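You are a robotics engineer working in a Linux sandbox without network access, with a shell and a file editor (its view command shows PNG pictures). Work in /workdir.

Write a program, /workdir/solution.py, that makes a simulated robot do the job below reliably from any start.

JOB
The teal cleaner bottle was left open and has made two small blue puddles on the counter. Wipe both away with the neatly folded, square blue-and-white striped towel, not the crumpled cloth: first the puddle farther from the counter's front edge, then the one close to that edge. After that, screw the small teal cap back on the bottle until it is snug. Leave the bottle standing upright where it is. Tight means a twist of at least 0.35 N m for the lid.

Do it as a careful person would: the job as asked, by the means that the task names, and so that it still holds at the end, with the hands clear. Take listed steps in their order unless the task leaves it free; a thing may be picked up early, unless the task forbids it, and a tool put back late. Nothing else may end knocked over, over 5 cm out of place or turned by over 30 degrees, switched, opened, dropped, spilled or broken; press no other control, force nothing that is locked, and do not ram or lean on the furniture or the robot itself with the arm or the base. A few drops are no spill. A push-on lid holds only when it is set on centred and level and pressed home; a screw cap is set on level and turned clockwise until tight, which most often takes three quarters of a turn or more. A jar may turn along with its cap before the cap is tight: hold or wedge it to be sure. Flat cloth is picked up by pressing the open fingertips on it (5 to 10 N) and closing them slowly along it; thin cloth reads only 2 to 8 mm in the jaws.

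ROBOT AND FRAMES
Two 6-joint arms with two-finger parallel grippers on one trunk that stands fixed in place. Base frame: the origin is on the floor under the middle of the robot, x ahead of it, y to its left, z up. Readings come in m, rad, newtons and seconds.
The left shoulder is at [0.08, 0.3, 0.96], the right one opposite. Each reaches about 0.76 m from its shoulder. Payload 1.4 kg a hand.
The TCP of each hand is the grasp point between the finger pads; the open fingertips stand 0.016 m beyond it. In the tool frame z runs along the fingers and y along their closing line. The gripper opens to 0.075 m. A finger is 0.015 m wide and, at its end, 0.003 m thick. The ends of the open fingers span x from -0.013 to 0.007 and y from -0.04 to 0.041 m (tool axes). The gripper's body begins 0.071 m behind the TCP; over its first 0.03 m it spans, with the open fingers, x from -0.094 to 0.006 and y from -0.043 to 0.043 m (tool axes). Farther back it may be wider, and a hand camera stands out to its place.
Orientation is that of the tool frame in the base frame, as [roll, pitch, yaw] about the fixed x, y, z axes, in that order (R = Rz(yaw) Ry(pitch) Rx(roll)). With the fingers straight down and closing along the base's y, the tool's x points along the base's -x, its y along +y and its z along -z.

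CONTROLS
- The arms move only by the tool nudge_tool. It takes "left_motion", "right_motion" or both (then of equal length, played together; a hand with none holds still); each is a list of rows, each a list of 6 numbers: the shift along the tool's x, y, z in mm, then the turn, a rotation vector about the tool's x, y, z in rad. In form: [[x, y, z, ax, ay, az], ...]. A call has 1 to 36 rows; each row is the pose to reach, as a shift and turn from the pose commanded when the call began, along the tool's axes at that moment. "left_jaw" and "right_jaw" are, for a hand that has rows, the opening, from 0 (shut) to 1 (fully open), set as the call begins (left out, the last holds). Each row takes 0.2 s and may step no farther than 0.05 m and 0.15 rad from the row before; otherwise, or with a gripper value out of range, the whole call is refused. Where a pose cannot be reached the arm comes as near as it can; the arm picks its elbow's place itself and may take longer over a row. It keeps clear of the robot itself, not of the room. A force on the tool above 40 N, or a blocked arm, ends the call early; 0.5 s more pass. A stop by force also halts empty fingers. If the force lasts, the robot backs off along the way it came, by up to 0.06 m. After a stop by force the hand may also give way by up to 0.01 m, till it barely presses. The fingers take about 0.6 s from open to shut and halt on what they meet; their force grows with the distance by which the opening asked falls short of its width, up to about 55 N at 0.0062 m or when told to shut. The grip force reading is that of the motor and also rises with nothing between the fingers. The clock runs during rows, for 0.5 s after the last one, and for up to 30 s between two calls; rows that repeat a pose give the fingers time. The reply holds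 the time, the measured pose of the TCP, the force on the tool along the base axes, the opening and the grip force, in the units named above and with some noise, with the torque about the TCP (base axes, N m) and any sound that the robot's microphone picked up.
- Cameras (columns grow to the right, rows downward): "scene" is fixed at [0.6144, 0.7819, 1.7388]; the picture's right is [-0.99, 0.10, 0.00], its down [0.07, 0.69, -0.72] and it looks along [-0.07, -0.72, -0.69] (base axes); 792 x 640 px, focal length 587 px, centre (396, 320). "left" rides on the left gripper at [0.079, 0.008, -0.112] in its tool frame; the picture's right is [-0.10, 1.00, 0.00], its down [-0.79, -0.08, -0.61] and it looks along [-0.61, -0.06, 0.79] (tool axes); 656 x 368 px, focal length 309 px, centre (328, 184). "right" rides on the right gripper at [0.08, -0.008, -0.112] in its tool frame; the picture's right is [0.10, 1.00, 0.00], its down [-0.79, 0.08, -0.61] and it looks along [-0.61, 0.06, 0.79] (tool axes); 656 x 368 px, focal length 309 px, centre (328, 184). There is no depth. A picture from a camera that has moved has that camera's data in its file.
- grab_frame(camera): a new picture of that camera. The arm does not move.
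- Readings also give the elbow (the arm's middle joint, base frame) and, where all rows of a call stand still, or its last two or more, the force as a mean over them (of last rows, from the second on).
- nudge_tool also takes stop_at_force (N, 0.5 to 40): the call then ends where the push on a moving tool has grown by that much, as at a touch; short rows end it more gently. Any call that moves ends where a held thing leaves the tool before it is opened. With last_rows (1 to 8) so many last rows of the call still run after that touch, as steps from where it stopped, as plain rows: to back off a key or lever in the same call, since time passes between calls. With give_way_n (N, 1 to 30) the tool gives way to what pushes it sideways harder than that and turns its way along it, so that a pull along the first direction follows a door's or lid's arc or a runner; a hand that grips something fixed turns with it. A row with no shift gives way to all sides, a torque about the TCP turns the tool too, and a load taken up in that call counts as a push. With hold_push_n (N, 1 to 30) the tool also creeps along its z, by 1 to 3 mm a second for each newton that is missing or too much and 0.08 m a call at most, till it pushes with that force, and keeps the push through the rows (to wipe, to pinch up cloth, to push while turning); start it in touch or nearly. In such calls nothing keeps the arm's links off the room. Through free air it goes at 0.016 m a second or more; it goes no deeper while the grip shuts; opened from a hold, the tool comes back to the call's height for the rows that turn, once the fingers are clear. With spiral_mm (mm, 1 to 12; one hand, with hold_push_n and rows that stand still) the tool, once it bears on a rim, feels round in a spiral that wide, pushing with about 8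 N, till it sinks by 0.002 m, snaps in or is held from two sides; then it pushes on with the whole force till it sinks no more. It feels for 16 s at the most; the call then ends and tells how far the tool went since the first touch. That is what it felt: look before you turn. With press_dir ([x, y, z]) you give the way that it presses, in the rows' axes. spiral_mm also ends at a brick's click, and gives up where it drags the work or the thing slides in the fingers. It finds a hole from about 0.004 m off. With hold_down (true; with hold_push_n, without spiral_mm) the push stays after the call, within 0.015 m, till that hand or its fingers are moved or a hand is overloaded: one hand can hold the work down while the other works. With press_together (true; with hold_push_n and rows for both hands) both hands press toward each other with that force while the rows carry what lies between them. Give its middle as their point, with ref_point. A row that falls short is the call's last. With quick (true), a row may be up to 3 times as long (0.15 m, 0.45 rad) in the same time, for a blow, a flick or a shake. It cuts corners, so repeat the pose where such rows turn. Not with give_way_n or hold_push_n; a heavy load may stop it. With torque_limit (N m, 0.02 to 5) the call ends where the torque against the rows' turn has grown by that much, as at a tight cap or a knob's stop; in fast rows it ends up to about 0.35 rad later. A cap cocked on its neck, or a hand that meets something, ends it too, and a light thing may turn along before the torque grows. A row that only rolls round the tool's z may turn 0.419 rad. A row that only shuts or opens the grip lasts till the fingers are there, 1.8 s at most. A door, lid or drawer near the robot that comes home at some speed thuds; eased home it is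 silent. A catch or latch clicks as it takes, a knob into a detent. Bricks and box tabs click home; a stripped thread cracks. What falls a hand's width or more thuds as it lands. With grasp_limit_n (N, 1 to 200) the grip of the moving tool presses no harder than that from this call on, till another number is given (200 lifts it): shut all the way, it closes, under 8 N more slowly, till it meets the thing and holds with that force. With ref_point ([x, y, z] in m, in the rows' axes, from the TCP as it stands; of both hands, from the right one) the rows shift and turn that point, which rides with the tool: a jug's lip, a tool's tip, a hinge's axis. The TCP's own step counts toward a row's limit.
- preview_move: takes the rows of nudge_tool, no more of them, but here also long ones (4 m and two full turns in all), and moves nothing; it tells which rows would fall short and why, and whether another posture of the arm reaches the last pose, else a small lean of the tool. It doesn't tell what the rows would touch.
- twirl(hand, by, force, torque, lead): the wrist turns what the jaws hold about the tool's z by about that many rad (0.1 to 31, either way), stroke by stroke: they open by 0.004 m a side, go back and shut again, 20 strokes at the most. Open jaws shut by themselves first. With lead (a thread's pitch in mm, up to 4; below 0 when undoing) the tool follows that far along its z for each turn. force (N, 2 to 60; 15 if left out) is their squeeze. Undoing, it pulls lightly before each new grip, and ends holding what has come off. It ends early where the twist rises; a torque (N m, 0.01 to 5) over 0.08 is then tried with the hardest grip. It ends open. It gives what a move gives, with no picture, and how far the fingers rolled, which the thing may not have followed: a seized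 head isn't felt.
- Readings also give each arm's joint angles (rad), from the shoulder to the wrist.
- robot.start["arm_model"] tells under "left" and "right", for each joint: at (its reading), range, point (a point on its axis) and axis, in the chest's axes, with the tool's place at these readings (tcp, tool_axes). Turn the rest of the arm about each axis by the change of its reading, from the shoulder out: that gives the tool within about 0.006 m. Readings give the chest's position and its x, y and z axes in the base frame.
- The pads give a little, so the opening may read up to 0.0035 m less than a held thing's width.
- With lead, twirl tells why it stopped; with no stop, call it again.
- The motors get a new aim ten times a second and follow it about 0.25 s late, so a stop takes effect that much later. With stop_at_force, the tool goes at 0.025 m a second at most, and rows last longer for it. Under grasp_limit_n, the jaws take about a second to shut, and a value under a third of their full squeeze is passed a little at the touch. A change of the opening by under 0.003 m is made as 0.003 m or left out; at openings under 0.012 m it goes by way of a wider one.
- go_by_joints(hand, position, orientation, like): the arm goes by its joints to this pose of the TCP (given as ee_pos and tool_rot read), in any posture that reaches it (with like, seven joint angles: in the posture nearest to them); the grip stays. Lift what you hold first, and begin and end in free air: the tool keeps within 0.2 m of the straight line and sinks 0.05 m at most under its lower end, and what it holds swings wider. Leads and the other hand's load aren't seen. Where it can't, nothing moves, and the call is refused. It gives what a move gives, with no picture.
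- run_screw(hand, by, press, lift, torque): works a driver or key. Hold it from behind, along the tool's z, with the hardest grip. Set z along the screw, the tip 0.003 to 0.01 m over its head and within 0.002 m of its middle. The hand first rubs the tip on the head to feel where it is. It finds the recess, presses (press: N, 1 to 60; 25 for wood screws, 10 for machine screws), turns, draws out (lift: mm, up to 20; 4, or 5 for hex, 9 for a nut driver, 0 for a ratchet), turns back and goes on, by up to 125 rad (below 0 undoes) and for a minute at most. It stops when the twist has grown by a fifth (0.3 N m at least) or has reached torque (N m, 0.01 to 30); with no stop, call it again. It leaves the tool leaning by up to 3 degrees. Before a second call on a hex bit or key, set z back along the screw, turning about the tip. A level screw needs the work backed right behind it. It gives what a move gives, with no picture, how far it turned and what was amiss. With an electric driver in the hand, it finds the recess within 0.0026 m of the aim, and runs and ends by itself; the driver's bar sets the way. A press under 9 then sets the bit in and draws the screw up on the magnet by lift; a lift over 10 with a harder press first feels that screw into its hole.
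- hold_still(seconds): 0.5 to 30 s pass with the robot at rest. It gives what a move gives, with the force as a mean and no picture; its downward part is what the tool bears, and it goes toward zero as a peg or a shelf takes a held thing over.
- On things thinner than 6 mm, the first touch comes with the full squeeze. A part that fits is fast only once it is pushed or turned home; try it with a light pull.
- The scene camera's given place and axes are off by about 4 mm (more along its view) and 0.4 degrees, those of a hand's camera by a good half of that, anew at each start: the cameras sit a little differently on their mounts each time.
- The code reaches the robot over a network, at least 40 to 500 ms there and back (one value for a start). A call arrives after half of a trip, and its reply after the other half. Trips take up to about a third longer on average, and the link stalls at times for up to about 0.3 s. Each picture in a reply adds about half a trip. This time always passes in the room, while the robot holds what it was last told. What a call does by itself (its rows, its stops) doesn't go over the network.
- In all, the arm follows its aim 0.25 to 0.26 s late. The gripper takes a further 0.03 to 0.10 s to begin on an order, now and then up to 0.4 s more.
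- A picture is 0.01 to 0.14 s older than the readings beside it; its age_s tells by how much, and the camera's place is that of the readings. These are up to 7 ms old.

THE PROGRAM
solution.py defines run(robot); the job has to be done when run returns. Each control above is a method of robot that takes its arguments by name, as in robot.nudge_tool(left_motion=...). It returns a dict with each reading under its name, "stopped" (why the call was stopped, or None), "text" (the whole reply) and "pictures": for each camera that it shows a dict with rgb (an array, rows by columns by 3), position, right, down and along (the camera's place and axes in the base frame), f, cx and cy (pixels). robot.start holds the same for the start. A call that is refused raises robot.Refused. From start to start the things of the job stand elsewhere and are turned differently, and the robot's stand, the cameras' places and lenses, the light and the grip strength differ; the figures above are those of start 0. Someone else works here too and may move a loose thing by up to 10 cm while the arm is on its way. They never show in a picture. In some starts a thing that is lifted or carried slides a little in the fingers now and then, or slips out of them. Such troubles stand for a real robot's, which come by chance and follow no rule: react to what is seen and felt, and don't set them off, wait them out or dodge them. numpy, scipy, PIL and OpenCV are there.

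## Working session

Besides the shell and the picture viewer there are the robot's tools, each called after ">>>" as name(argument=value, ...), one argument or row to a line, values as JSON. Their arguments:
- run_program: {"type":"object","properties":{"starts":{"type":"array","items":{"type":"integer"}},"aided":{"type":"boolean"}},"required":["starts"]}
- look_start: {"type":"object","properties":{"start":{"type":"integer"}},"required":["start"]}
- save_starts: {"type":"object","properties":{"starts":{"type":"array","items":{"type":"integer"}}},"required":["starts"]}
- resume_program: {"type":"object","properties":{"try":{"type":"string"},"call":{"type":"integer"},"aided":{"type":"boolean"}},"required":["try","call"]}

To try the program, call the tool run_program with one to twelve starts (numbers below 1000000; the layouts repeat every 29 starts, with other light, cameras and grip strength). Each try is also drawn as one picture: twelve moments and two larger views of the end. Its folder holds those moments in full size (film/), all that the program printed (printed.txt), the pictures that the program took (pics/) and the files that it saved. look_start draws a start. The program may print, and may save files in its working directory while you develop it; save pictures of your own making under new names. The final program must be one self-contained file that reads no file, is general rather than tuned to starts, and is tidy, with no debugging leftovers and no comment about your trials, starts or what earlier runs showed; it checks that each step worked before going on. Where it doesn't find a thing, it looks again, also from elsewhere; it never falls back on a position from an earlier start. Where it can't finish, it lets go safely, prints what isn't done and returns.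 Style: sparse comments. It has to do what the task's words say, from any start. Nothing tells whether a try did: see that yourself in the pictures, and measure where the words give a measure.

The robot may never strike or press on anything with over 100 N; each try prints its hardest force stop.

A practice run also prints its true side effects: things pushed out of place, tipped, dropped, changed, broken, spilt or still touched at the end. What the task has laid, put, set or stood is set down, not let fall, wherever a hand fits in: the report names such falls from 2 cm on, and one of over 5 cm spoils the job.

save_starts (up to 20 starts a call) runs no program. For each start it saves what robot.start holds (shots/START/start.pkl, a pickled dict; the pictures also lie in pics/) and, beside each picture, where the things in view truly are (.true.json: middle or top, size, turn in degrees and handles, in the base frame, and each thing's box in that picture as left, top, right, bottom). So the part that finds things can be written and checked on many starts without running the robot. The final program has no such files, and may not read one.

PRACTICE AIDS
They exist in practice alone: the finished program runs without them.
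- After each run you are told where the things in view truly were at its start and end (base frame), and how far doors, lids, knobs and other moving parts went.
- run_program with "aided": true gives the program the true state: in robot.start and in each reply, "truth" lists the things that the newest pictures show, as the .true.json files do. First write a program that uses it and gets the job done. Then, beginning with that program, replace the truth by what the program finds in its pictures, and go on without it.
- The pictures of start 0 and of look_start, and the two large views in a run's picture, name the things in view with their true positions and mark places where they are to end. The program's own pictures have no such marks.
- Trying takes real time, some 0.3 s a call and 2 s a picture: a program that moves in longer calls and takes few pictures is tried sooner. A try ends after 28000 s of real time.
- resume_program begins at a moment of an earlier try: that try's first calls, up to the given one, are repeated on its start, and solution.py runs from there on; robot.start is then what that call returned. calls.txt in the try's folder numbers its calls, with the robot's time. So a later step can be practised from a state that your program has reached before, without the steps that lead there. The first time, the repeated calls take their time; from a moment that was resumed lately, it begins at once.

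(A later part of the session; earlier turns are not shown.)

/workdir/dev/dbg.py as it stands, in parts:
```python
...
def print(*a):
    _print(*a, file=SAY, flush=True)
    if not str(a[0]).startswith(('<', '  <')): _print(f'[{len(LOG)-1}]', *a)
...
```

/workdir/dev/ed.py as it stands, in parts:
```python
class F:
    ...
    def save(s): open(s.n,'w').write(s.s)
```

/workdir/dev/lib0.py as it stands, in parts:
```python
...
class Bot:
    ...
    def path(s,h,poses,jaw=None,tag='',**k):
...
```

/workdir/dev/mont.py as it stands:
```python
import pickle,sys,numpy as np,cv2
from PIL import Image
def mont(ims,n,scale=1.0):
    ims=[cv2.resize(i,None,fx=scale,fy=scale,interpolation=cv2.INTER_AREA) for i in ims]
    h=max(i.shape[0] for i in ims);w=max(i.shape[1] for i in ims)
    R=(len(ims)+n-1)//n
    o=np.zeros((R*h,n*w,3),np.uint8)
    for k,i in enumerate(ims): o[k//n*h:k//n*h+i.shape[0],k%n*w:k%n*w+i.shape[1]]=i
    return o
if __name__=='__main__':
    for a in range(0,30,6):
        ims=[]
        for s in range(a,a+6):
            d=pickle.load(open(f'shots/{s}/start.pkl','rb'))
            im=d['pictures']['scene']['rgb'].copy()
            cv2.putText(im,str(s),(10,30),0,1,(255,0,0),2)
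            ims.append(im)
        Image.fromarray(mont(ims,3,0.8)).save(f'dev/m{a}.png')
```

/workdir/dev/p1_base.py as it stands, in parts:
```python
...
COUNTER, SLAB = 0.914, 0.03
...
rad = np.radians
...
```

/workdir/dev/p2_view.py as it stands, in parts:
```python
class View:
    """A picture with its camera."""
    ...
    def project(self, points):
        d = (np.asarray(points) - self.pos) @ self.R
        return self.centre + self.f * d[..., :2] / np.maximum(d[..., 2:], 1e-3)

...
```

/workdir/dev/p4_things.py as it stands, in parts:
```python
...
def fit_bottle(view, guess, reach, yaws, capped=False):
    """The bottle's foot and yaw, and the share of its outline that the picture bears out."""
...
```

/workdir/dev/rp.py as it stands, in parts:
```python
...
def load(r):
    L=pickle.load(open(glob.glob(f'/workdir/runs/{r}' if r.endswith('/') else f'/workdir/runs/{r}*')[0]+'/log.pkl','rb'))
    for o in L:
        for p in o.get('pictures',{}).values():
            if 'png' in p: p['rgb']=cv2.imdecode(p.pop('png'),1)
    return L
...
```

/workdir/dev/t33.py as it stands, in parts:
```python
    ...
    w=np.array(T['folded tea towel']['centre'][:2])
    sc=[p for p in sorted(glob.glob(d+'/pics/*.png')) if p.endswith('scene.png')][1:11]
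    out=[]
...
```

View /workdir/dev/v1.png

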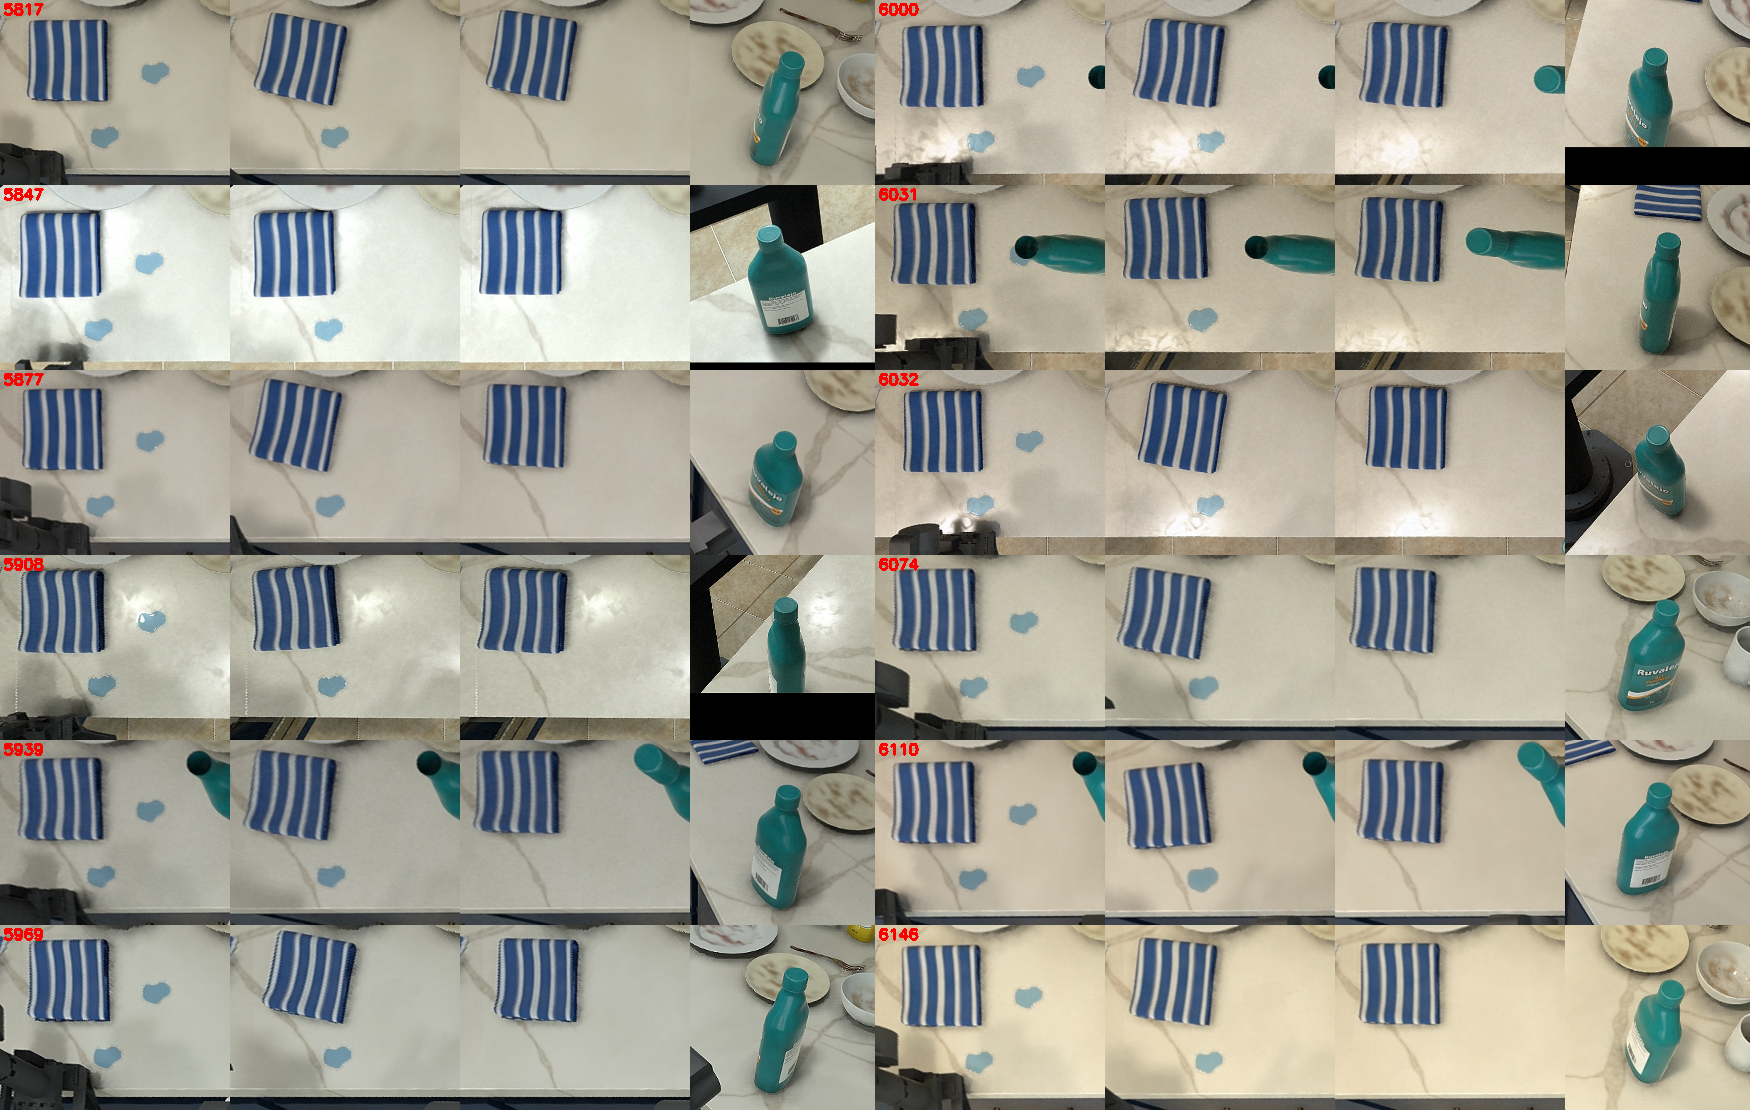

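View /workdir/dev/v.png

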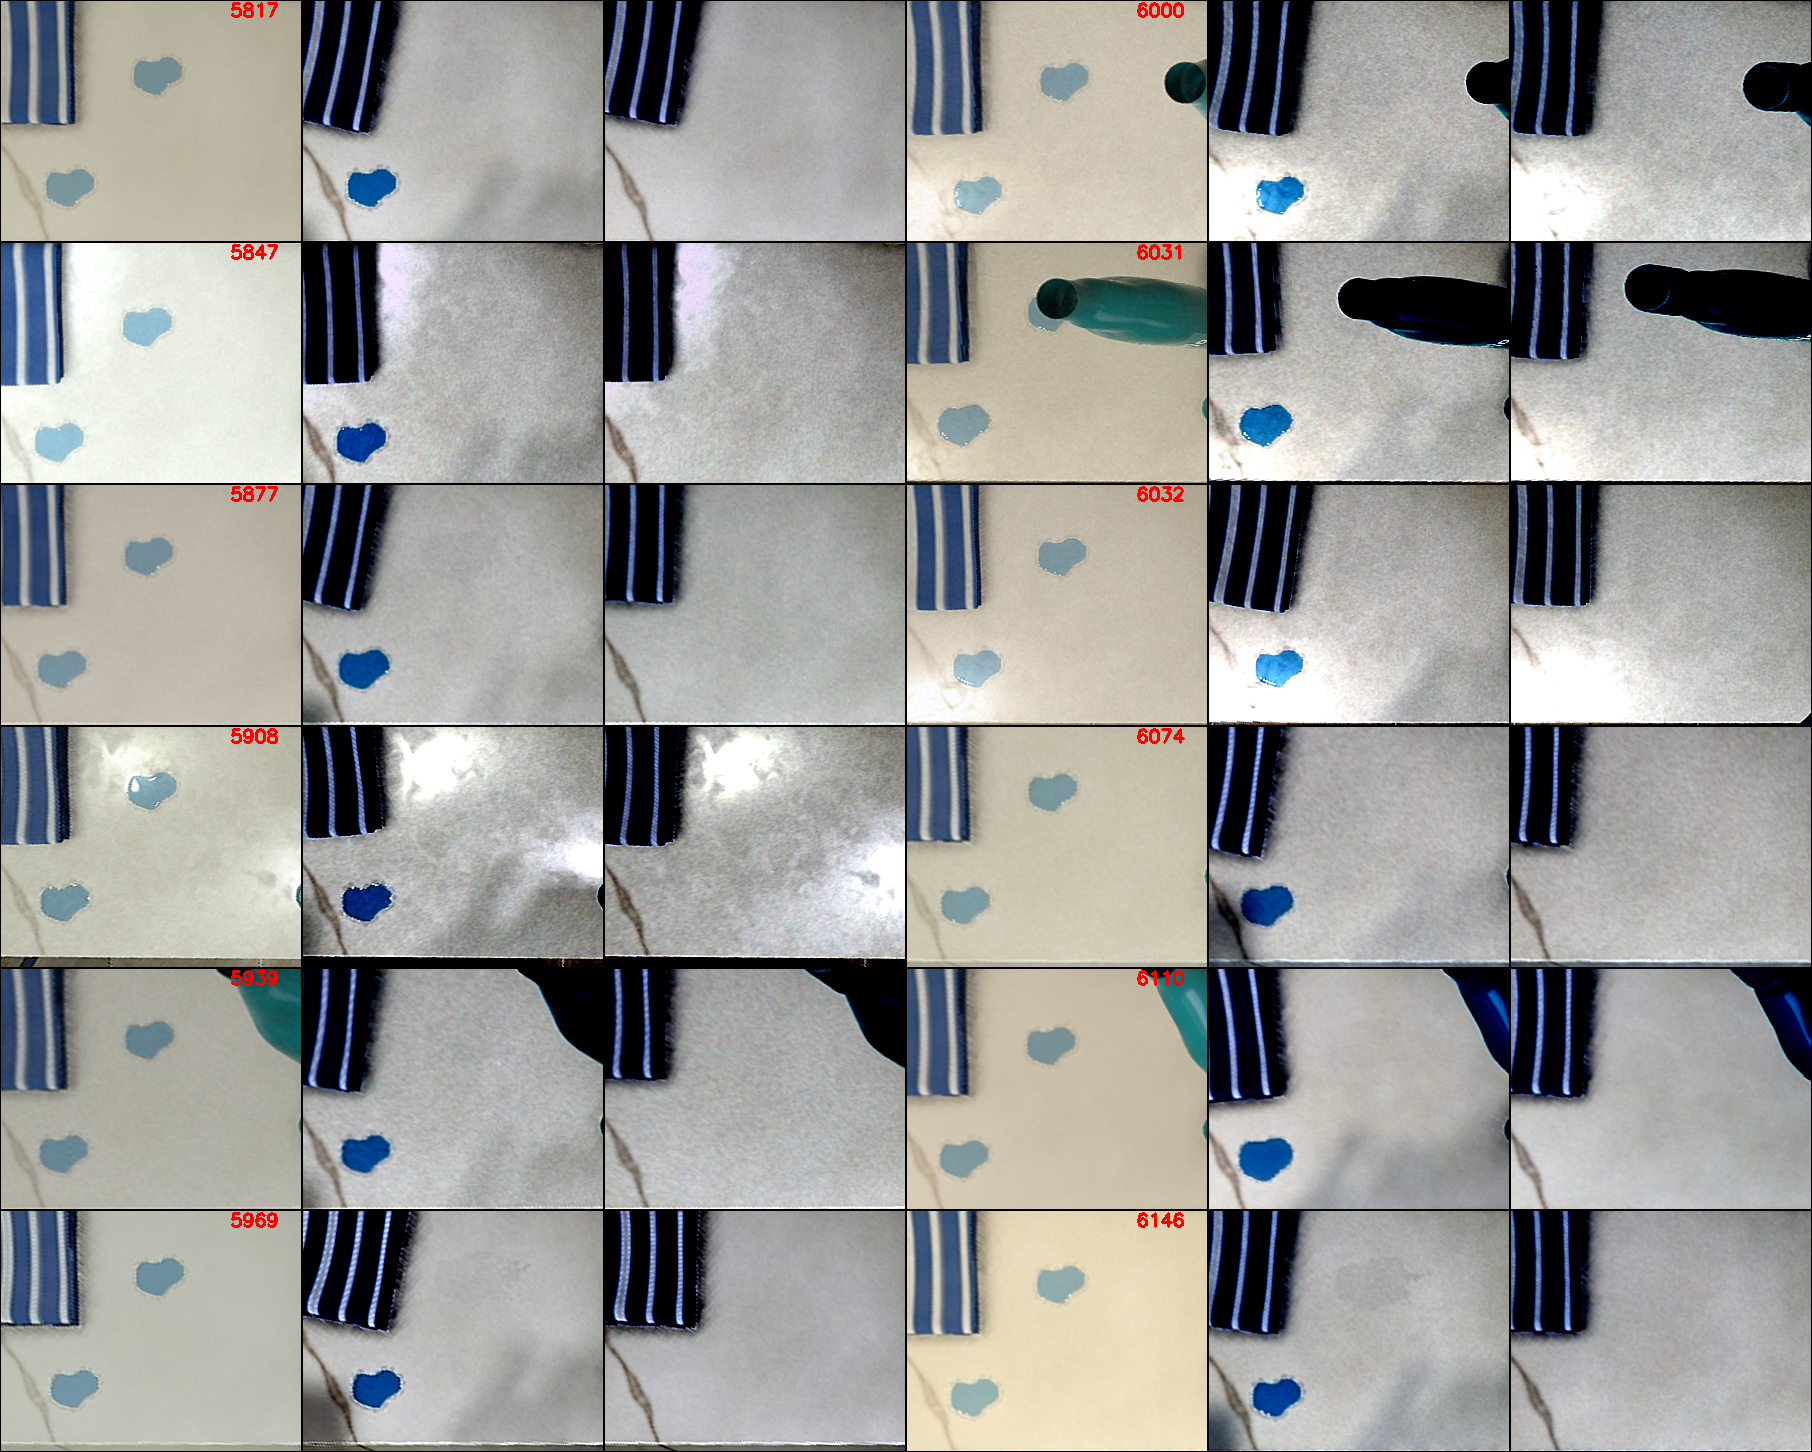

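>>> run_program(
  starts=[6673,6704,6736,6768,6802,6837,6869,6874,6914,6933,6964,6998],
  aided=false,
)

```text
start 6673: the program ran to its end; ended at 303 s after 188 calls; force stops 0; side effects: none; picture: runs/053_start6673/film.png
truly, at the start (base frame, m): folded tea towel middle [0.53, 0.25, 0.922], turned -90.0 degrees; cleaner bottle middle [0.532, -0.206, 1.038], turned -30.0 degrees; dish cloth middle [0.552, 0.482, 0.927], its own corners [[0.472, 0.519, 0.915], [0.485, 0.46, 0.916], [0.619, 0.38, 0.915], [0.628, 0.589, 0.915]], 53% lying open; lid middle [0.4, -0.13, 0.926], turned -90.0 degrees; utensil drawer middle [0.538, 0.178, 0.727], slid to 0.0 (shut 0.0, open 0.42); towel drawer middle [0.537, -0.49, 0.725], slid to 0.0 (shut 0.0, open 0.42); mug middle [0.655, -0.43, 0.961], turned -120.0 degrees
truly, at the end (base frame, m): folded tea towel middle [0.532, 0.247, 0.922], turned -91.0 degrees; cleaner bottle middle [0.526, -0.212, 1.038], turned -27.0 degrees; lid middle [0.526, -0.212, 1.154], turned 62.0 degrees; dish cloth middle [0.552, 0.482, 0.927], its own corners [[0.472, 0.519, 0.915], [0.485, 0.46, 0.916], [0.619, 0.38, 0.915], [0.628, 0.589, 0.915]], 53% lying open; utensil drawer middle [0.538, 0.178, 0.727], slid to 0.0 (shut 0.0, open 0.42); mug middle [0.655, -0.43, 0.961], turned -120.0 degrees
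truly, parts that move: utensil drawer slides from 0 (shut) to 420 (open) mm: 0 at the start, 0 to 0 on the way, 0 at the end; towel drawer slides from 0 (shut) to 420 (open) mm: 0 at the start, 0 to 0 on the way, 0 at the end
Both puddles are wiped and the cap is tight.

start 6704: the program ran to its end; ended at 339 s after 210 calls; force stops 0; side effects: none; picture: runs/053_start6704/film.png
truly, at the start (base frame, m): folded tea towel middle [0.68, 0.3, 0.922], turned -90.0 degrees; cleaner bottle middle [0.564, -0.193, 1.038], turned 2.0 degrees; lid middle [0.55, -0.08, 0.926], turned -90.0 degrees; utensil drawer middle [0.688, 0.228, 0.727], slid to 0.0 (shut 0.0, open 0.42); towel drawer middle [0.687, -0.44, 0.725], slid to 0.0 (shut 0.0, open 0.42); dish cloth middle [0.702, 0.532, 0.927], its own corners [[0.622, 0.569, 0.915], [0.635, 0.51, 0.916], [0.769, 0.43, 0.915], [0.778, 0.639, 0.915]], 53% lying open; mug middle [0.805, -0.38, 0.961], turned -120.0 degrees
truly, at the end (base frame, m): folded tea towel middle [0.682, 0.301, 0.922], turned -87.0 degrees; cleaner bottle middle [0.556, -0.197, 1.038], turned 2.0 degrees; lid middle [0.556, -0.197, 1.154], turned 67.0 degrees
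truly, parts that move: utensil drawer slides from 0 (shut) to 420 (open) mm: 0 at the start, 0 to 0 on the way, 0 at the end; towel drawer slides from 0 (shut) to 420 (open) mm: 0 at the start, 0 to 0 on the way, 0 at the end
Both puddles are wiped and the cap is tight.

start 6736: the program ran to its end; ended at 322 s after 205 calls; force stops 0; side effects: none; picture: runs/053_start6736/film.png
truly, at the start (base frame, m): folded tea towel middle [0.53, 0.25, 0.922], turned -90.0 degrees; cleaner bottle middle [0.558, -0.273, 1.038], turned -18.0 degrees; dish cloth middle [0.552, 0.482, 0.927], its own corners [[0.472, 0.519, 0.915], [0.485, 0.46, 0.916], [0.619, 0.38, 0.915], [0.628, 0.589, 0.915]], 53% lying open; lid middle [0.4, -0.13, 0.926], turned -90.0 degrees; utensil drawer middle [0.538, 0.178, 0.727], slid to 0.0 (shut 0.0, open 0.42); towel drawer middle [0.537, -0.49, 0.725], slid to 0.0 (shut 0.0, open 0.42); mug middle [0.655, -0.43, 0.961], turned -120.0 degrees
truly, at the end (base frame, m): folded tea towel middle [0.535, 0.235, 0.922], turned -86.0 degrees; cleaner bottle middle [0.558, -0.273, 1.038], turned -12.0 degrees; lid middle [0.558, -0.273, 1.154], turned 56.0 degrees; dish cloth middle [0.552, 0.482, 0.927], its own corners [[0.472, 0.519, 0.915], [0.485, 0.46, 0.916], [0.619, 0.38, 0.915], [0.628, 0.589, 0.915]], 53% lying open; utensil drawer middle [0.538, 0.178, 0.727], slid to 0.0 (shut 0.0, open 0.42); mug middle [0.655, -0.43, 0.961], turned -120.0 degrees
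truly, parts that move: utensil drawer slides from 0 (shut) to 420 (open) mm: 0 at the start, 0 to 0 on the way, 0 at the end; towel drawer slides from 0 (shut) to 420 (open) mm: 0 at the start, 0 to 0 on the way, 0 at the end; front box flap turns from 0 (shut) to 190 (open) degrees: 1.9 at the start, 1.9 to 1.9 on the way, 1.9 at the end
Both puddles are wiped and the cap is tight.

start 6768: the program ran to its end; ended at 410 s after 227 calls; force stops 0; side effects: none; picture: runs/053_start6768/film.png
truly, at the start (base frame, m): folded tea towel middle [0.68, 0.25, 0.922], turned -90.0 degrees; cleaner bottle middle [0.551, -0.368, 1.038], turned -114.0 degrees; lid middle [0.55, -0.13, 0.926], turned -90.0 degrees; utensil drawer middle [0.688, 0.178, 0.727], slid to 0.0 (shut 0.0, open 0.42); dish cloth middle [0.702, 0.482, 0.927], its own corners [[0.622, 0.519, 0.915], [0.635, 0.46, 0.916], [0.769, 0.38, 0.915], [0.778, 0.589, 0.915]], 53% lying open
truly, at the end (base frame, m): folded tea towel middle [0.684, 0.238, 0.922], turned -94.0 degrees; cleaner bottle middle [0.543, -0.363, 1.038], turned -116.0 degrees; lid middle [0.543, -0.363, 1.153], turned 34.0 degrees
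truly, parts that move: utensil drawer slides from 0 (shut) to 420 (open) mm: 0 at the start, 0 to 0 on the way, 0 at the end; towel drawer slides from 0 (shut) to 420 (open) mm: 0 at the start, 0 to 0 on the way, 0 at the end
Both puddles are wiped and the cap is tight.

start 6802: the program ran to its end; ended at 324 s after 209 calls; force stops 0; side effects: none; picture: runs/053_start6802/film.png
truly, at the start (base frame, m): folded tea towel middle [0.53, 0.25, 0.922], turned -90.0 degrees; cleaner bottle middle [0.527, -0.268, 1.038], turned 54.0 degrees; dish cloth middle [0.552, 0.482, 0.927], its own corners [[0.472, 0.519, 0.915], [0.485, 0.46, 0.916], [0.619, 0.38, 0.915], [0.628, 0.589, 0.915]], 53% lying open; lid middle [0.4, -0.13, 0.926], turned -90.0 degrees; utensil drawer middle [0.538, 0.178, 0.727], slid to 0.0 (shut 0.0, open 0.42); towel drawer middle [0.537, -0.49, 0.725], slid to 0.0 (shut 0.0, open 0.42); mug middle [0.655, -0.43, 0.961], turned -120.0 degrees
truly, at the end (base frame, m): folded tea towel middle [0.536, 0.25, 0.922], turned -91.0 degrees; cleaner bottle middle [0.522, -0.268, 1.038], turned 52.0 degrees; lid middle [0.522, -0.268, 1.154], turned 47.0 degrees; dish cloth middle [0.552, 0.482, 0.927], its own corners [[0.472, 0.519, 0.915], [0.485, 0.46, 0.916], [0.619, 0.38, 0.915], [0.628, 0.589, 0.915]], 53% lying open; utensil drawer middle [0.538, 0.178, 0.727], slid to 0.0 (shut 0.0, open 0.42); mug middle [0.655, -0.43, 0.961], turned -120.0 degrees
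truly, parts that move: utensil drawer slides from 0 (shut) to 420 (open) mm: 0 at the start, 0 to 0 on the way, 0 at the end; towel drawer slides from 0 (shut) to 420 (open) mm: 0 at the start, 0 to 0 on the way, 0 at the end
Both puddles are wiped and the cap is tight.

start 6837: the program ran to its end; ended at 382 s after 207 calls; force stops 0; side effects: none; picture: runs/053_start6837/film.png
truly, at the start (base frame, m): folded tea towel middle [0.68, 0.25, 0.922], turned -90.0 degrees; cleaner bottle middle [0.638, -0.28, 1.038], turned -82.0 degrees; utensil drawer middle [0.688, 0.178, 0.727], slid to 0.0 (shut 0.0, open 0.42); dish cloth middle [0.702, 0.482, 0.927], its own corners [[0.622, 0.519, 0.915], [0.635, 0.46, 0.916], [0.769, 0.38, 0.915], [0.778, 0.589, 0.915]], 53% lying open; towel drawer middle [0.687, -0.49, 0.725], slid to 0.0 (shut 0.0, open 0.42); mug middle [0.805, -0.43, 0.961], turned -120.0 degrees
truly, at the end (base frame, m): folded tea towel middle [0.682, 0.232, 0.922], turned -88.0 degrees; cleaner bottle middle [0.632, -0.279, 1.038], turned -82.0 degrees; lid middle [0.632, -0.279, 1.154], turned 30.0 degrees
truly, parts that move: utensil drawer slides from 0 (shut) to 420 (open) mm: 0 at the start, 0 to 0 on the way, 0 at the end; towel drawer slides from 0 (shut) to 420 (open) mm: 0 at the start, 0 to 0 on the way, 0 at the end
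Both puddles are wiped and the cap is tight.

start 6869: the program ran to its end; ended at 348 s after 215 calls; force stops 0; side effects: none; picture: runs/053_start6869/film.png
truly, at the start (base frame, m): folded tea towel middle [0.68, 0.3, 0.922], turned -90.0 degrees; cleaner bottle middle [0.532, -0.243, 1.038], turned -114.0 degrees; lid middle [0.55, -0.08, 0.926], turned -90.0 degrees; utensil drawer middle [0.688, 0.228, 0.727], slid to 0.0 (shut 0.0, open 0.42); dish cloth middle [0.702, 0.532, 0.927], its own corners [[0.622, 0.569, 0.915], [0.635, 0.51, 0.916], [0.769, 0.43, 0.915], [0.778, 0.639, 0.915]], 53% lying open; towel drawer middle [0.687, -0.44, 0.725], slid to 0.0 (shut 0.0, open 0.42)
truly, at the end (base frame, m): folded tea towel middle [0.681, 0.301, 0.922], turned -85.0 degrees; cleaner bottle middle [0.527, -0.237, 1.038], turned -116.0 degrees; lid middle [0.527, -0.237, 1.154], turned 58.0 degrees
truly, parts that move: utensil drawer slides from 0 (shut) to 420 (open) mm: 0 at the start, 0 to 0 on the way, 0 at the end; towel drawer slides from 0 (shut) to 420 (open) mm: 0 at the start, 0 to 0 on the way, 0 at the end
Both puddles are wiped and the cap is tight.

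start 6874: the program ran to its end; ended at 361 s after 233 calls; force stops 0; side effects: none; picture: runs/053_start6874/film.png
truly, at the start (base frame, m): folded tea towel middle [0.68, 0.35, 0.922], turned -90.0 degrees; cleaner bottle middle [0.644, -0.222, 1.038], turned 52.0 degrees; lid middle [0.55, -0.03, 0.926], turned -90.0 degrees; utensil drawer middle [0.688, 0.278, 0.727], slid to 0.0 (shut 0.0, open 0.42); towel drawer middle [0.687, -0.39, 0.725], slid to 0.0 (shut 0.0, open 0.42); dish cloth middle [0.702, 0.582, 0.927], its own corners [[0.622, 0.619, 0.915], [0.635, 0.56, 0.916], [0.769, 0.48, 0.915], [0.778, 0.689, 0.915]], 53% lying open; mug middle [0.805, -0.33, 0.961], turned -120.0 degrees
truly, at the end (base frame, m): folded tea towel middle [0.687, 0.345, 0.922], turned -90.0 degrees; cleaner bottle middle [0.639, -0.224, 1.038], turned 50.0 degrees; lid middle [0.639, -0.224, 1.154], turned 24.0 degrees
truly, parts that move: utensil drawer slides from 0 (shut) to 420 (open) mm: 0 at the start, 0 to 0 on the way, 0 at the end; towel drawer slides from 0 (shut) to 420 (open) mm: 0 at the start, 0 to 0 on the way, 0 at the end
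Both puddles are wiped and the cap is tight.

start 6914: the program ran to its end; ended at 481 s after 299 calls; force stops 0; side effects: floor cleaner was pushed out of place; picture: runs/053_start6914/film.png
truly, at the start (base frame, m): folded tea towel middle [0.68, 0.3, 0.922], turned -90.0 degrees; cleaner bottle middle [0.627, -0.282, 1.038], turned 148.0 degrees; lid middle [0.55, -0.08, 0.926], turned -90.0 degrees; utensil drawer middle [0.688, 0.228, 0.727], slid to 0.0 (shut 0.0, open 0.42); towel drawer middle [0.687, -0.44, 0.725], slid to 0.0 (shut 0.0, open 0.42); dish cloth middle [0.702, 0.532, 0.927], its own corners [[0.622, 0.569, 0.915], [0.635, 0.51, 0.916], [0.769, 0.43, 0.915], [0.778, 0.639, 0.915]], 53% lying open
truly, at the end (base frame, m): folded tea towel middle [0.695, 0.288, 0.922], turned -94.0 degrees; cleaner bottle middle [0.62, -0.277, 1.038], turned -36.0 degrees; lid middle [0.62, -0.277, 1.154], turned -161.0 degrees
truly, parts that move: utensil drawer slides from 0 (shut) to 420 (open) mm: 0 at the start, 0 to 0 on the way, 0 at the end; towel drawer slides from 0 (shut) to 420 (open) mm: 0 at the start, 0 to 0 on the way, 0 at the end
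Trouble: the bottle did not come up with the hand.
Both puddles are wiped and the cap is tight.

start 6933: the program ran to its end; ended at 315 s after 189 calls; force stops 0; side effects: none; picture: runs/053_start6933/film.png
truly, at the start (base frame, m): folded tea towel middle [0.68, 0.3, 0.922], turned -90.0 degrees; cleaner bottle middle [0.543, -0.16, 1.038], turned -169.0 degrees; lid middle [0.55, -0.08, 0.926], turned -90.0 degrees; utensil drawer middle [0.688, 0.228, 0.727], slid to 0.0 (shut 0.0, open 0.42); towel drawer middle [0.687, -0.44, 0.725], slid to 0.0 (shut 0.0, open 0.42); dish cloth middle [0.702, 0.532, 0.927], its own corners [[0.622, 0.569, 0.915], [0.635, 0.51, 0.916], [0.769, 0.43, 0.915], [0.778, 0.639, 0.915]], 53% lying open
truly, at the end (base frame, m): folded tea towel middle [0.695, 0.301, 0.922], turned -90.0 degrees; cleaner bottle middle [0.535, -0.17, 1.038], turned -172.0 degrees; lid middle [0.535, -0.17, 1.154], turned 68.0 degrees
truly, parts that move: utensil drawer slides from 0 (shut) to 420 (open) mm: 0 at the start, 0 to 0 on the way, 0 at the end; towel drawer slides from 0 (shut) to 420 (open) mm: 0 at the start, 0 to 0 on the way, 0 at the end
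Both puddles are wiped and the cap is tight.

start 6964: the program ran to its end; ended at 350 s after 235 calls; force stops 0; side effects: none; picture: runs/053_start6964/film.png
truly, at the start (base frame, m): folded tea towel middle [0.53, 0.25, 0.922], turned -90.0 degrees; cleaner bottle middle [0.617, -0.27, 1.038], turned 69.0 degrees; dish cloth middle [0.552, 0.482, 0.927], its own corners [[0.472, 0.519, 0.915], [0.485, 0.46, 0.916], [0.619, 0.38, 0.915], [0.628, 0.589, 0.915]], 53% lying open; lid middle [0.4, -0.13, 0.926], turned -90.0 degrees; utensil drawer middle [0.538, 0.178, 0.727], slid to 0.0 (shut 0.0, open 0.42); towel drawer middle [0.537, -0.49, 0.725], slid to 0.0 (shut 0.0, open 0.42); mug middle [0.655, -0.43, 0.961], turned -120.0 degrees
truly, at the end (base frame, m): folded tea towel middle [0.535, 0.257, 0.922], turned -93.0 degrees; cleaner bottle middle [0.614, -0.271, 1.038], turned 66.0 degrees; dish cloth middle [0.552, 0.482, 0.927], its own corners [[0.472, 0.519, 0.915], [0.485, 0.46, 0.916], [0.619, 0.38, 0.915], [0.628, 0.589, 0.915]], 53% lying open; lid middle [0.614, -0.271, 1.154], turned 37.0 degrees; utensil drawer middle [0.538, 0.178, 0.727], slid to 0.0 (shut 0.0, open 0.42); mug middle [0.655, -0.43, 0.961], turned -120.0 degrees
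truly, parts that move: utensil drawer slides from 0 (shut) to 420 (open) mm: 0 at the start, 0 to 0 on the way, 0 at the end; towel drawer slides from 0 (shut) to 420 (open) mm: 0 at the start, 0 to 0 on the way, 0 at the end
Both puddles are wiped and the cap is tight.

start 6998: the program ran to its end; ended at 331 s after 214 calls; force stops 0; side effects: none; picture: runs/053_start6998/film.png
truly, at the start (base frame, m): folded tea towel middle [0.68, 0.35, 0.922], turned -90.0 degrees; cleaner bottle middle [0.673, -0.148, 1.038], turned 121.0 degrees; lid middle [0.55, -0.03, 0.926], turned -90.0 degrees; utensil drawer middle [0.688, 0.278, 0.727], slid to 0.0 (shut 0.0, open 0.42); towel drawer middle [0.687, -0.39, 0.725], slid to 0.0 (shut 0.0, open 0.42); dish cloth middle [0.702, 0.582, 0.927], its own corners [[0.622, 0.619, 0.915], [0.635, 0.56, 0.916], [0.769, 0.48, 0.915], [0.778, 0.689, 0.915]], 53% lying open; mug middle [0.805, -0.33, 0.961], turned -120.0 degrees
truly, at the end (base frame, m): folded tea towel middle [0.69, 0.342, 0.922], turned -96.0 degrees; cleaner bottle middle [0.673, -0.148, 1.038], turned 122.0 degrees
truly, parts that move: utensil drawer slides from 0 (shut) to 420 (open) mm: 0 at the start, 0 to 0 on the way, 0 at the end; towel drawer slides from 0 (shut) to 420 (open) mm: 0 at the start, 0 to 0 on the way, 0 at the end
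Both puddles are wiped and the cap is tight.
```

```bash
cd /workdir/dev; python3 - <<'E'
import glob,numpy as np
from PIL import Image
from mont import mont
P=sorted(glob.glob('/workdir/runs/052_start6031/pics/*left.png'))[1:7];print([p[-12:] for p in P])
Image.fromarray(mont([np.array(Image.open(p).convert('RGB')) for p in P],3,0.9)).save('v2.png')
E
python3 chk.py 053 0 12; cp v.png v1.png; python3 chk2.py 053 0 12
```

```text
['018_left.png', '024_left.png', '047_left.png', '070_left.png', '164_left.png', '166_left.png']
```

View /workdir/dev/v2.png

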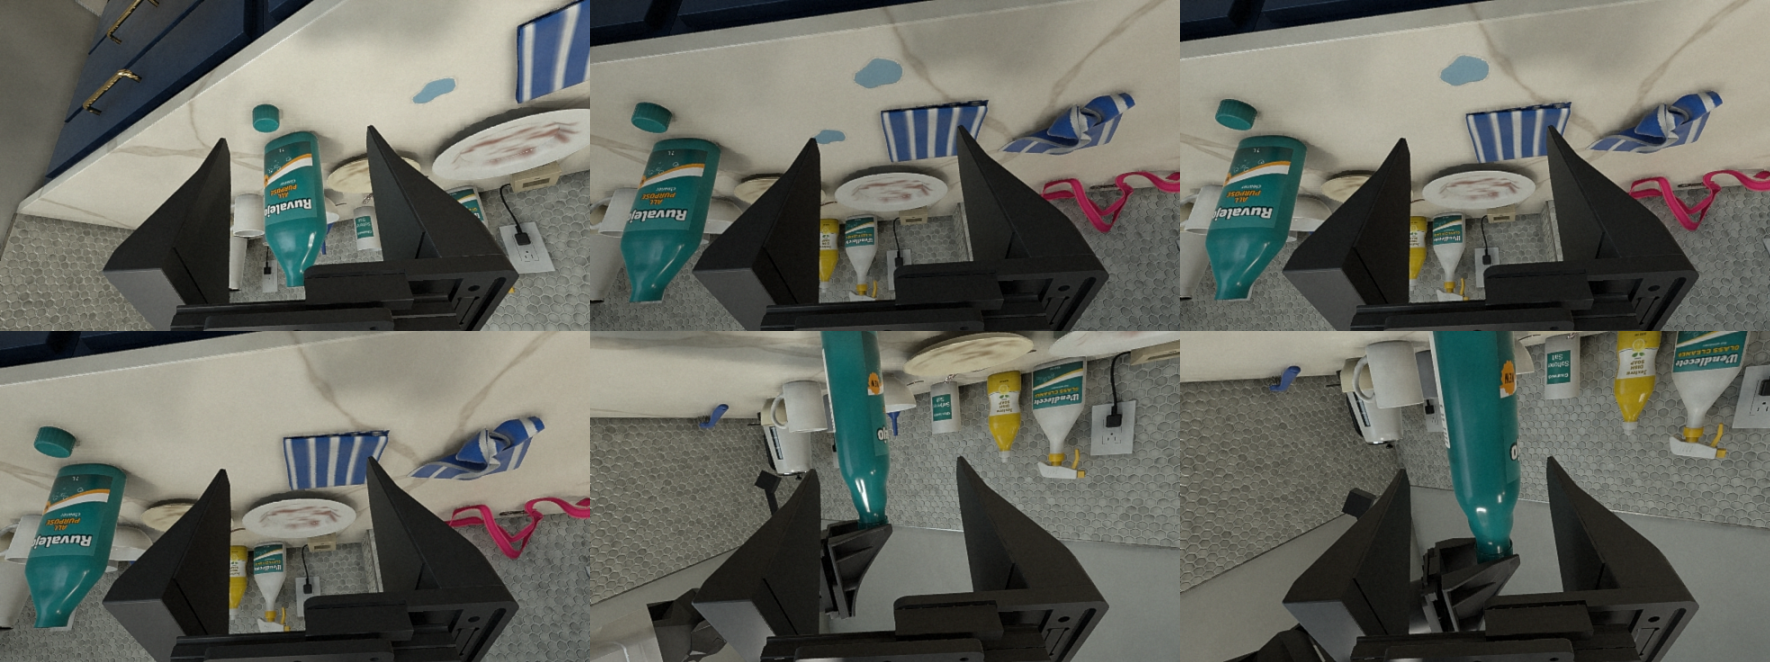

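View /workdir/dev/v1.png

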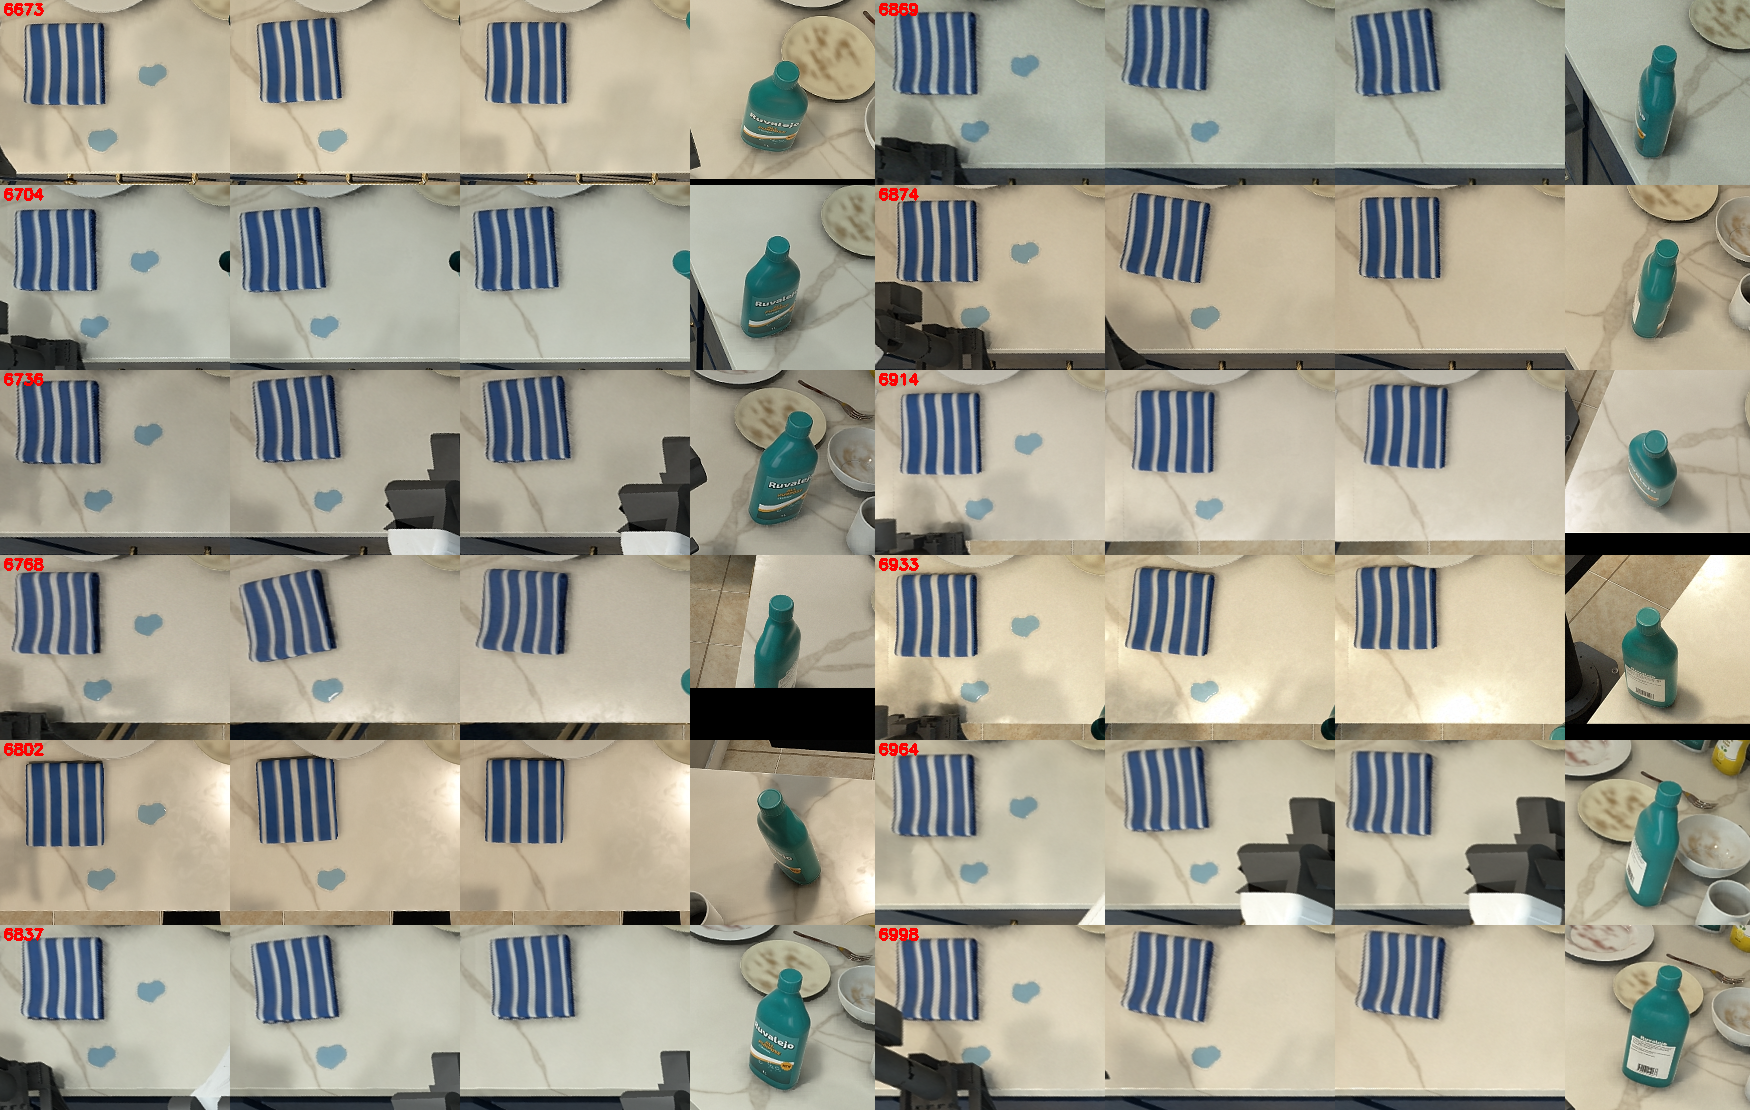

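View /workdir/dev/v.png

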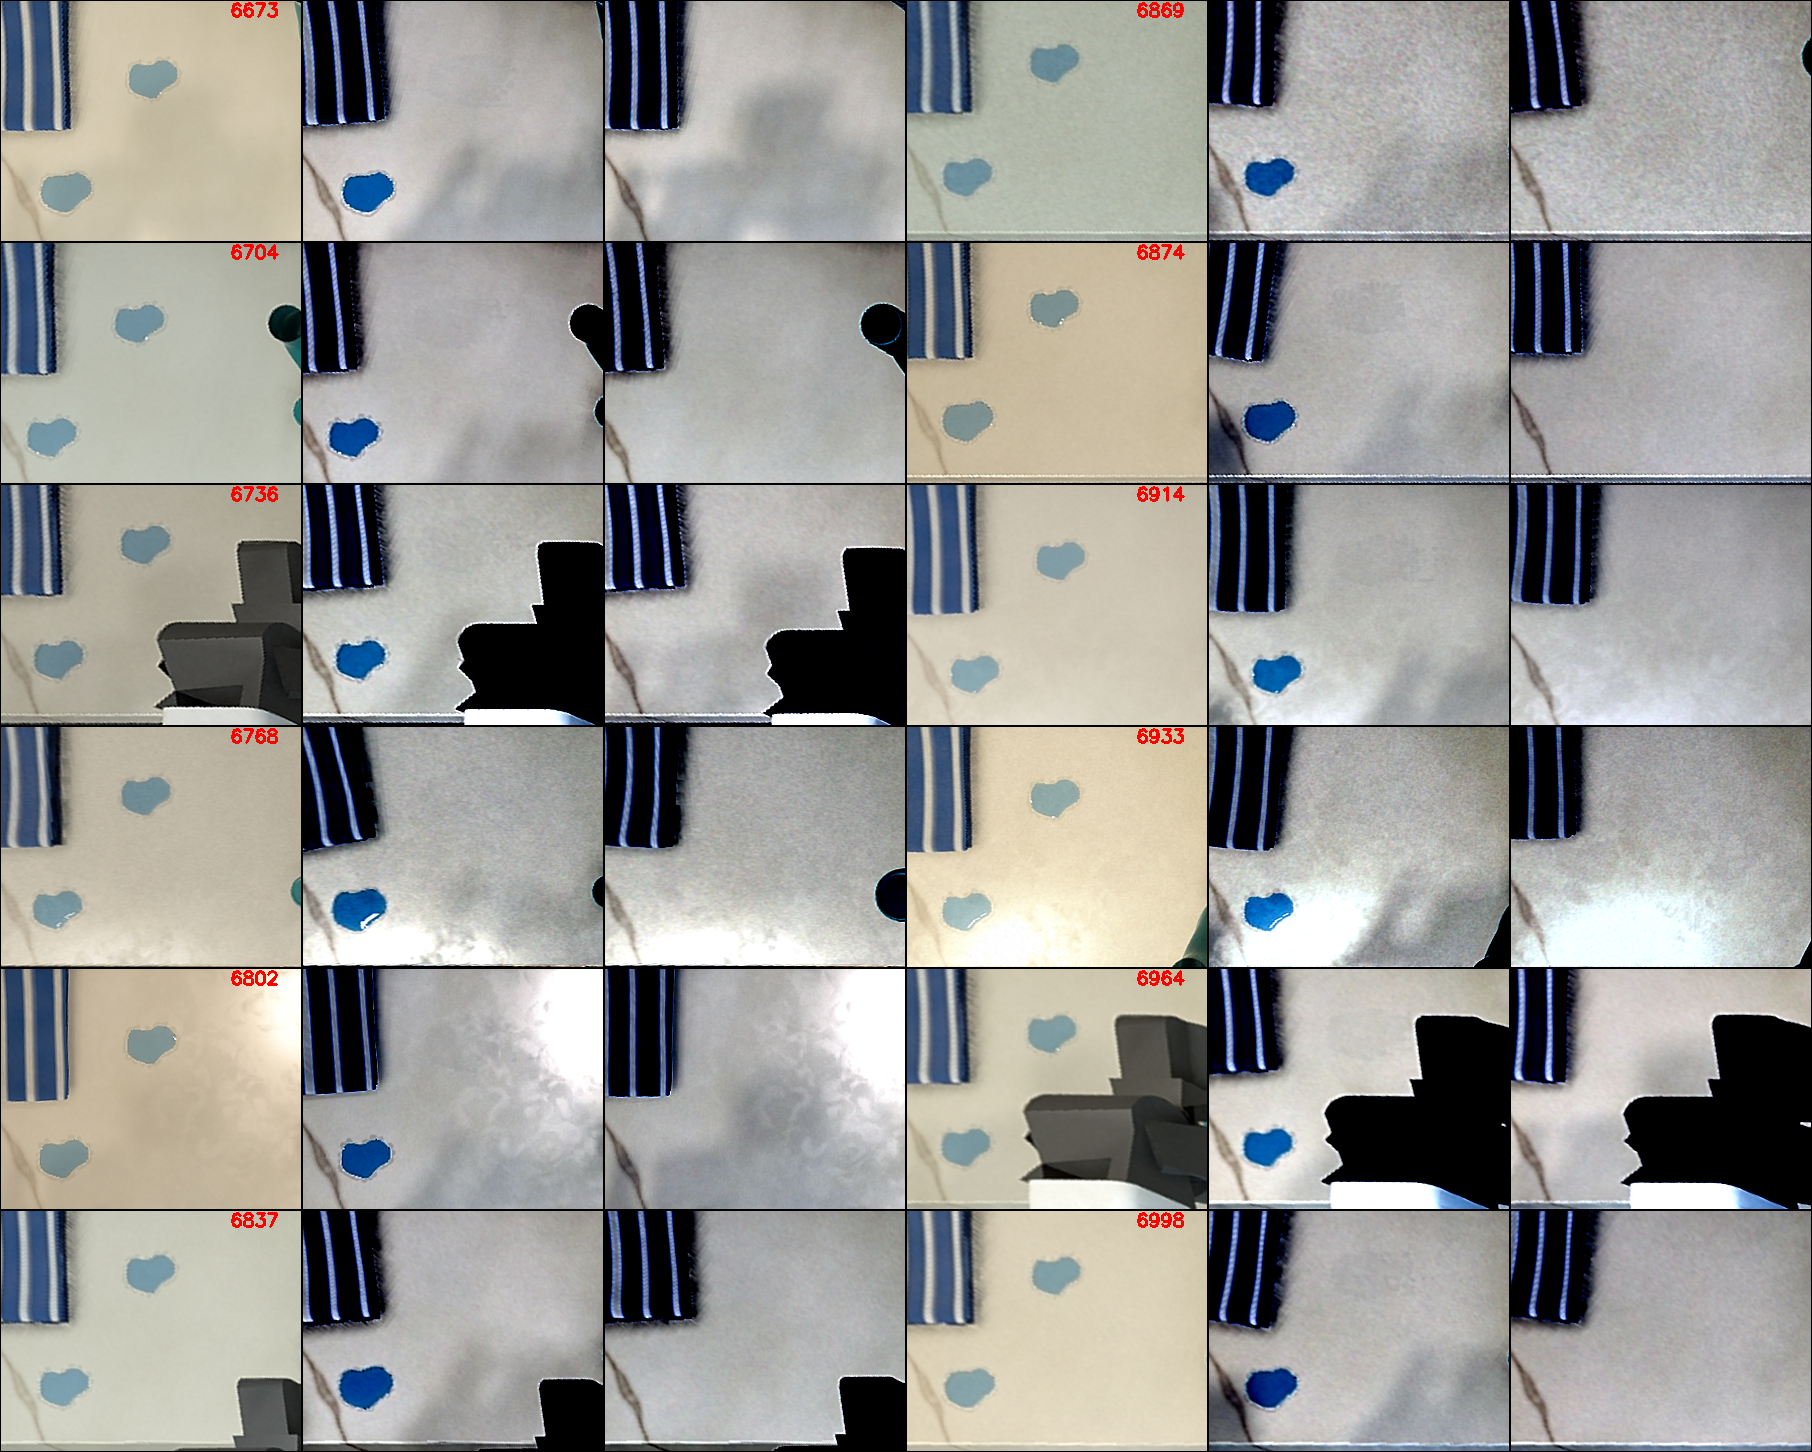

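```bash
cd /workdir/dev; python3 - <<'E'
import sys,json; sys.path.insert(0,'/workdir/dev')
from rp import *
def V(p):
    d=json.load(open(p[:-3]+'json'));d['rgb']=np.array(Image.open(p).convert('RGB'));return View(d)
P=sorted(glob.glob('/workdir/runs/053_start6914/pics/*.png'))
print(' '.join(p.split('/')[-1][:-4] for p in P))
ims=[]
for p in P:
    n=int(p.split('/')[-1][:3])
    if n<55 and n!=6: continue
    v=V(p)
    if p.endswith('scene.png'):
        c=v.project(np.array([0.6,-0.25,1.04])).astype(int);h=110
        im=np.pad(v.rgb,((200,200),(200,200),(0,0)))[c[1]+200-h:c[1]+200+h,c[0]+200-h:c[0]+200+h].copy()
        im=cv2.resize(im,(300,300),interpolation=cv2.INTER_CUBIC)
        x,sh=fit_bottle(v,np.array([0.6,-0.25,COUNTER]),0.08,rad(np.arange(0,180,15)),n>100)
        cv2.putText(im,f"{n} {np.degrees(x[3])%180:.0f} {sh:.2f}" if x is not None else str(n),(5,20),0,.7,(255,0,0),2)
        ims.append(im)
    elif p.endswith('left.png') and n>80:
        im=cv2.resize(v.rgb[:,144:512],(300,300));cv2.putText(im,f'{n} L',(5,20),0,.7,(255,0,0),2);ims.append(im)
Image.fromarray(mont(ims,6)).save('/workdir/dev/v.png')
E
```

```text
000_left 000_right 000_scene 006_scene 007_scene 008_scene 009_scene 011_left 012_scene 014_scene 035_left 036_scene 038_scene 058_left 059_scene 061_scene 065_right 068_right 084_scene 085_right 091_right 094_right 107_scene 109_left 116_right 123_scene 125_left 131_right 138_scene 139_right 144_right 151_scene 154_right 156_right 159_right 165_scene 169_right 177_scene 181_right 188_scene 190_left 196_right 202_scene 206_right 211_right 220_right 230_scene 232_left 237_right 244_scene 246_left 250_scene 252_left 257_right 264_scene 268_right 278_left 280_left 301_scene 302_right 310_right 319_scene 321_left 324_scene 326_scene 328_left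 334_scene
```

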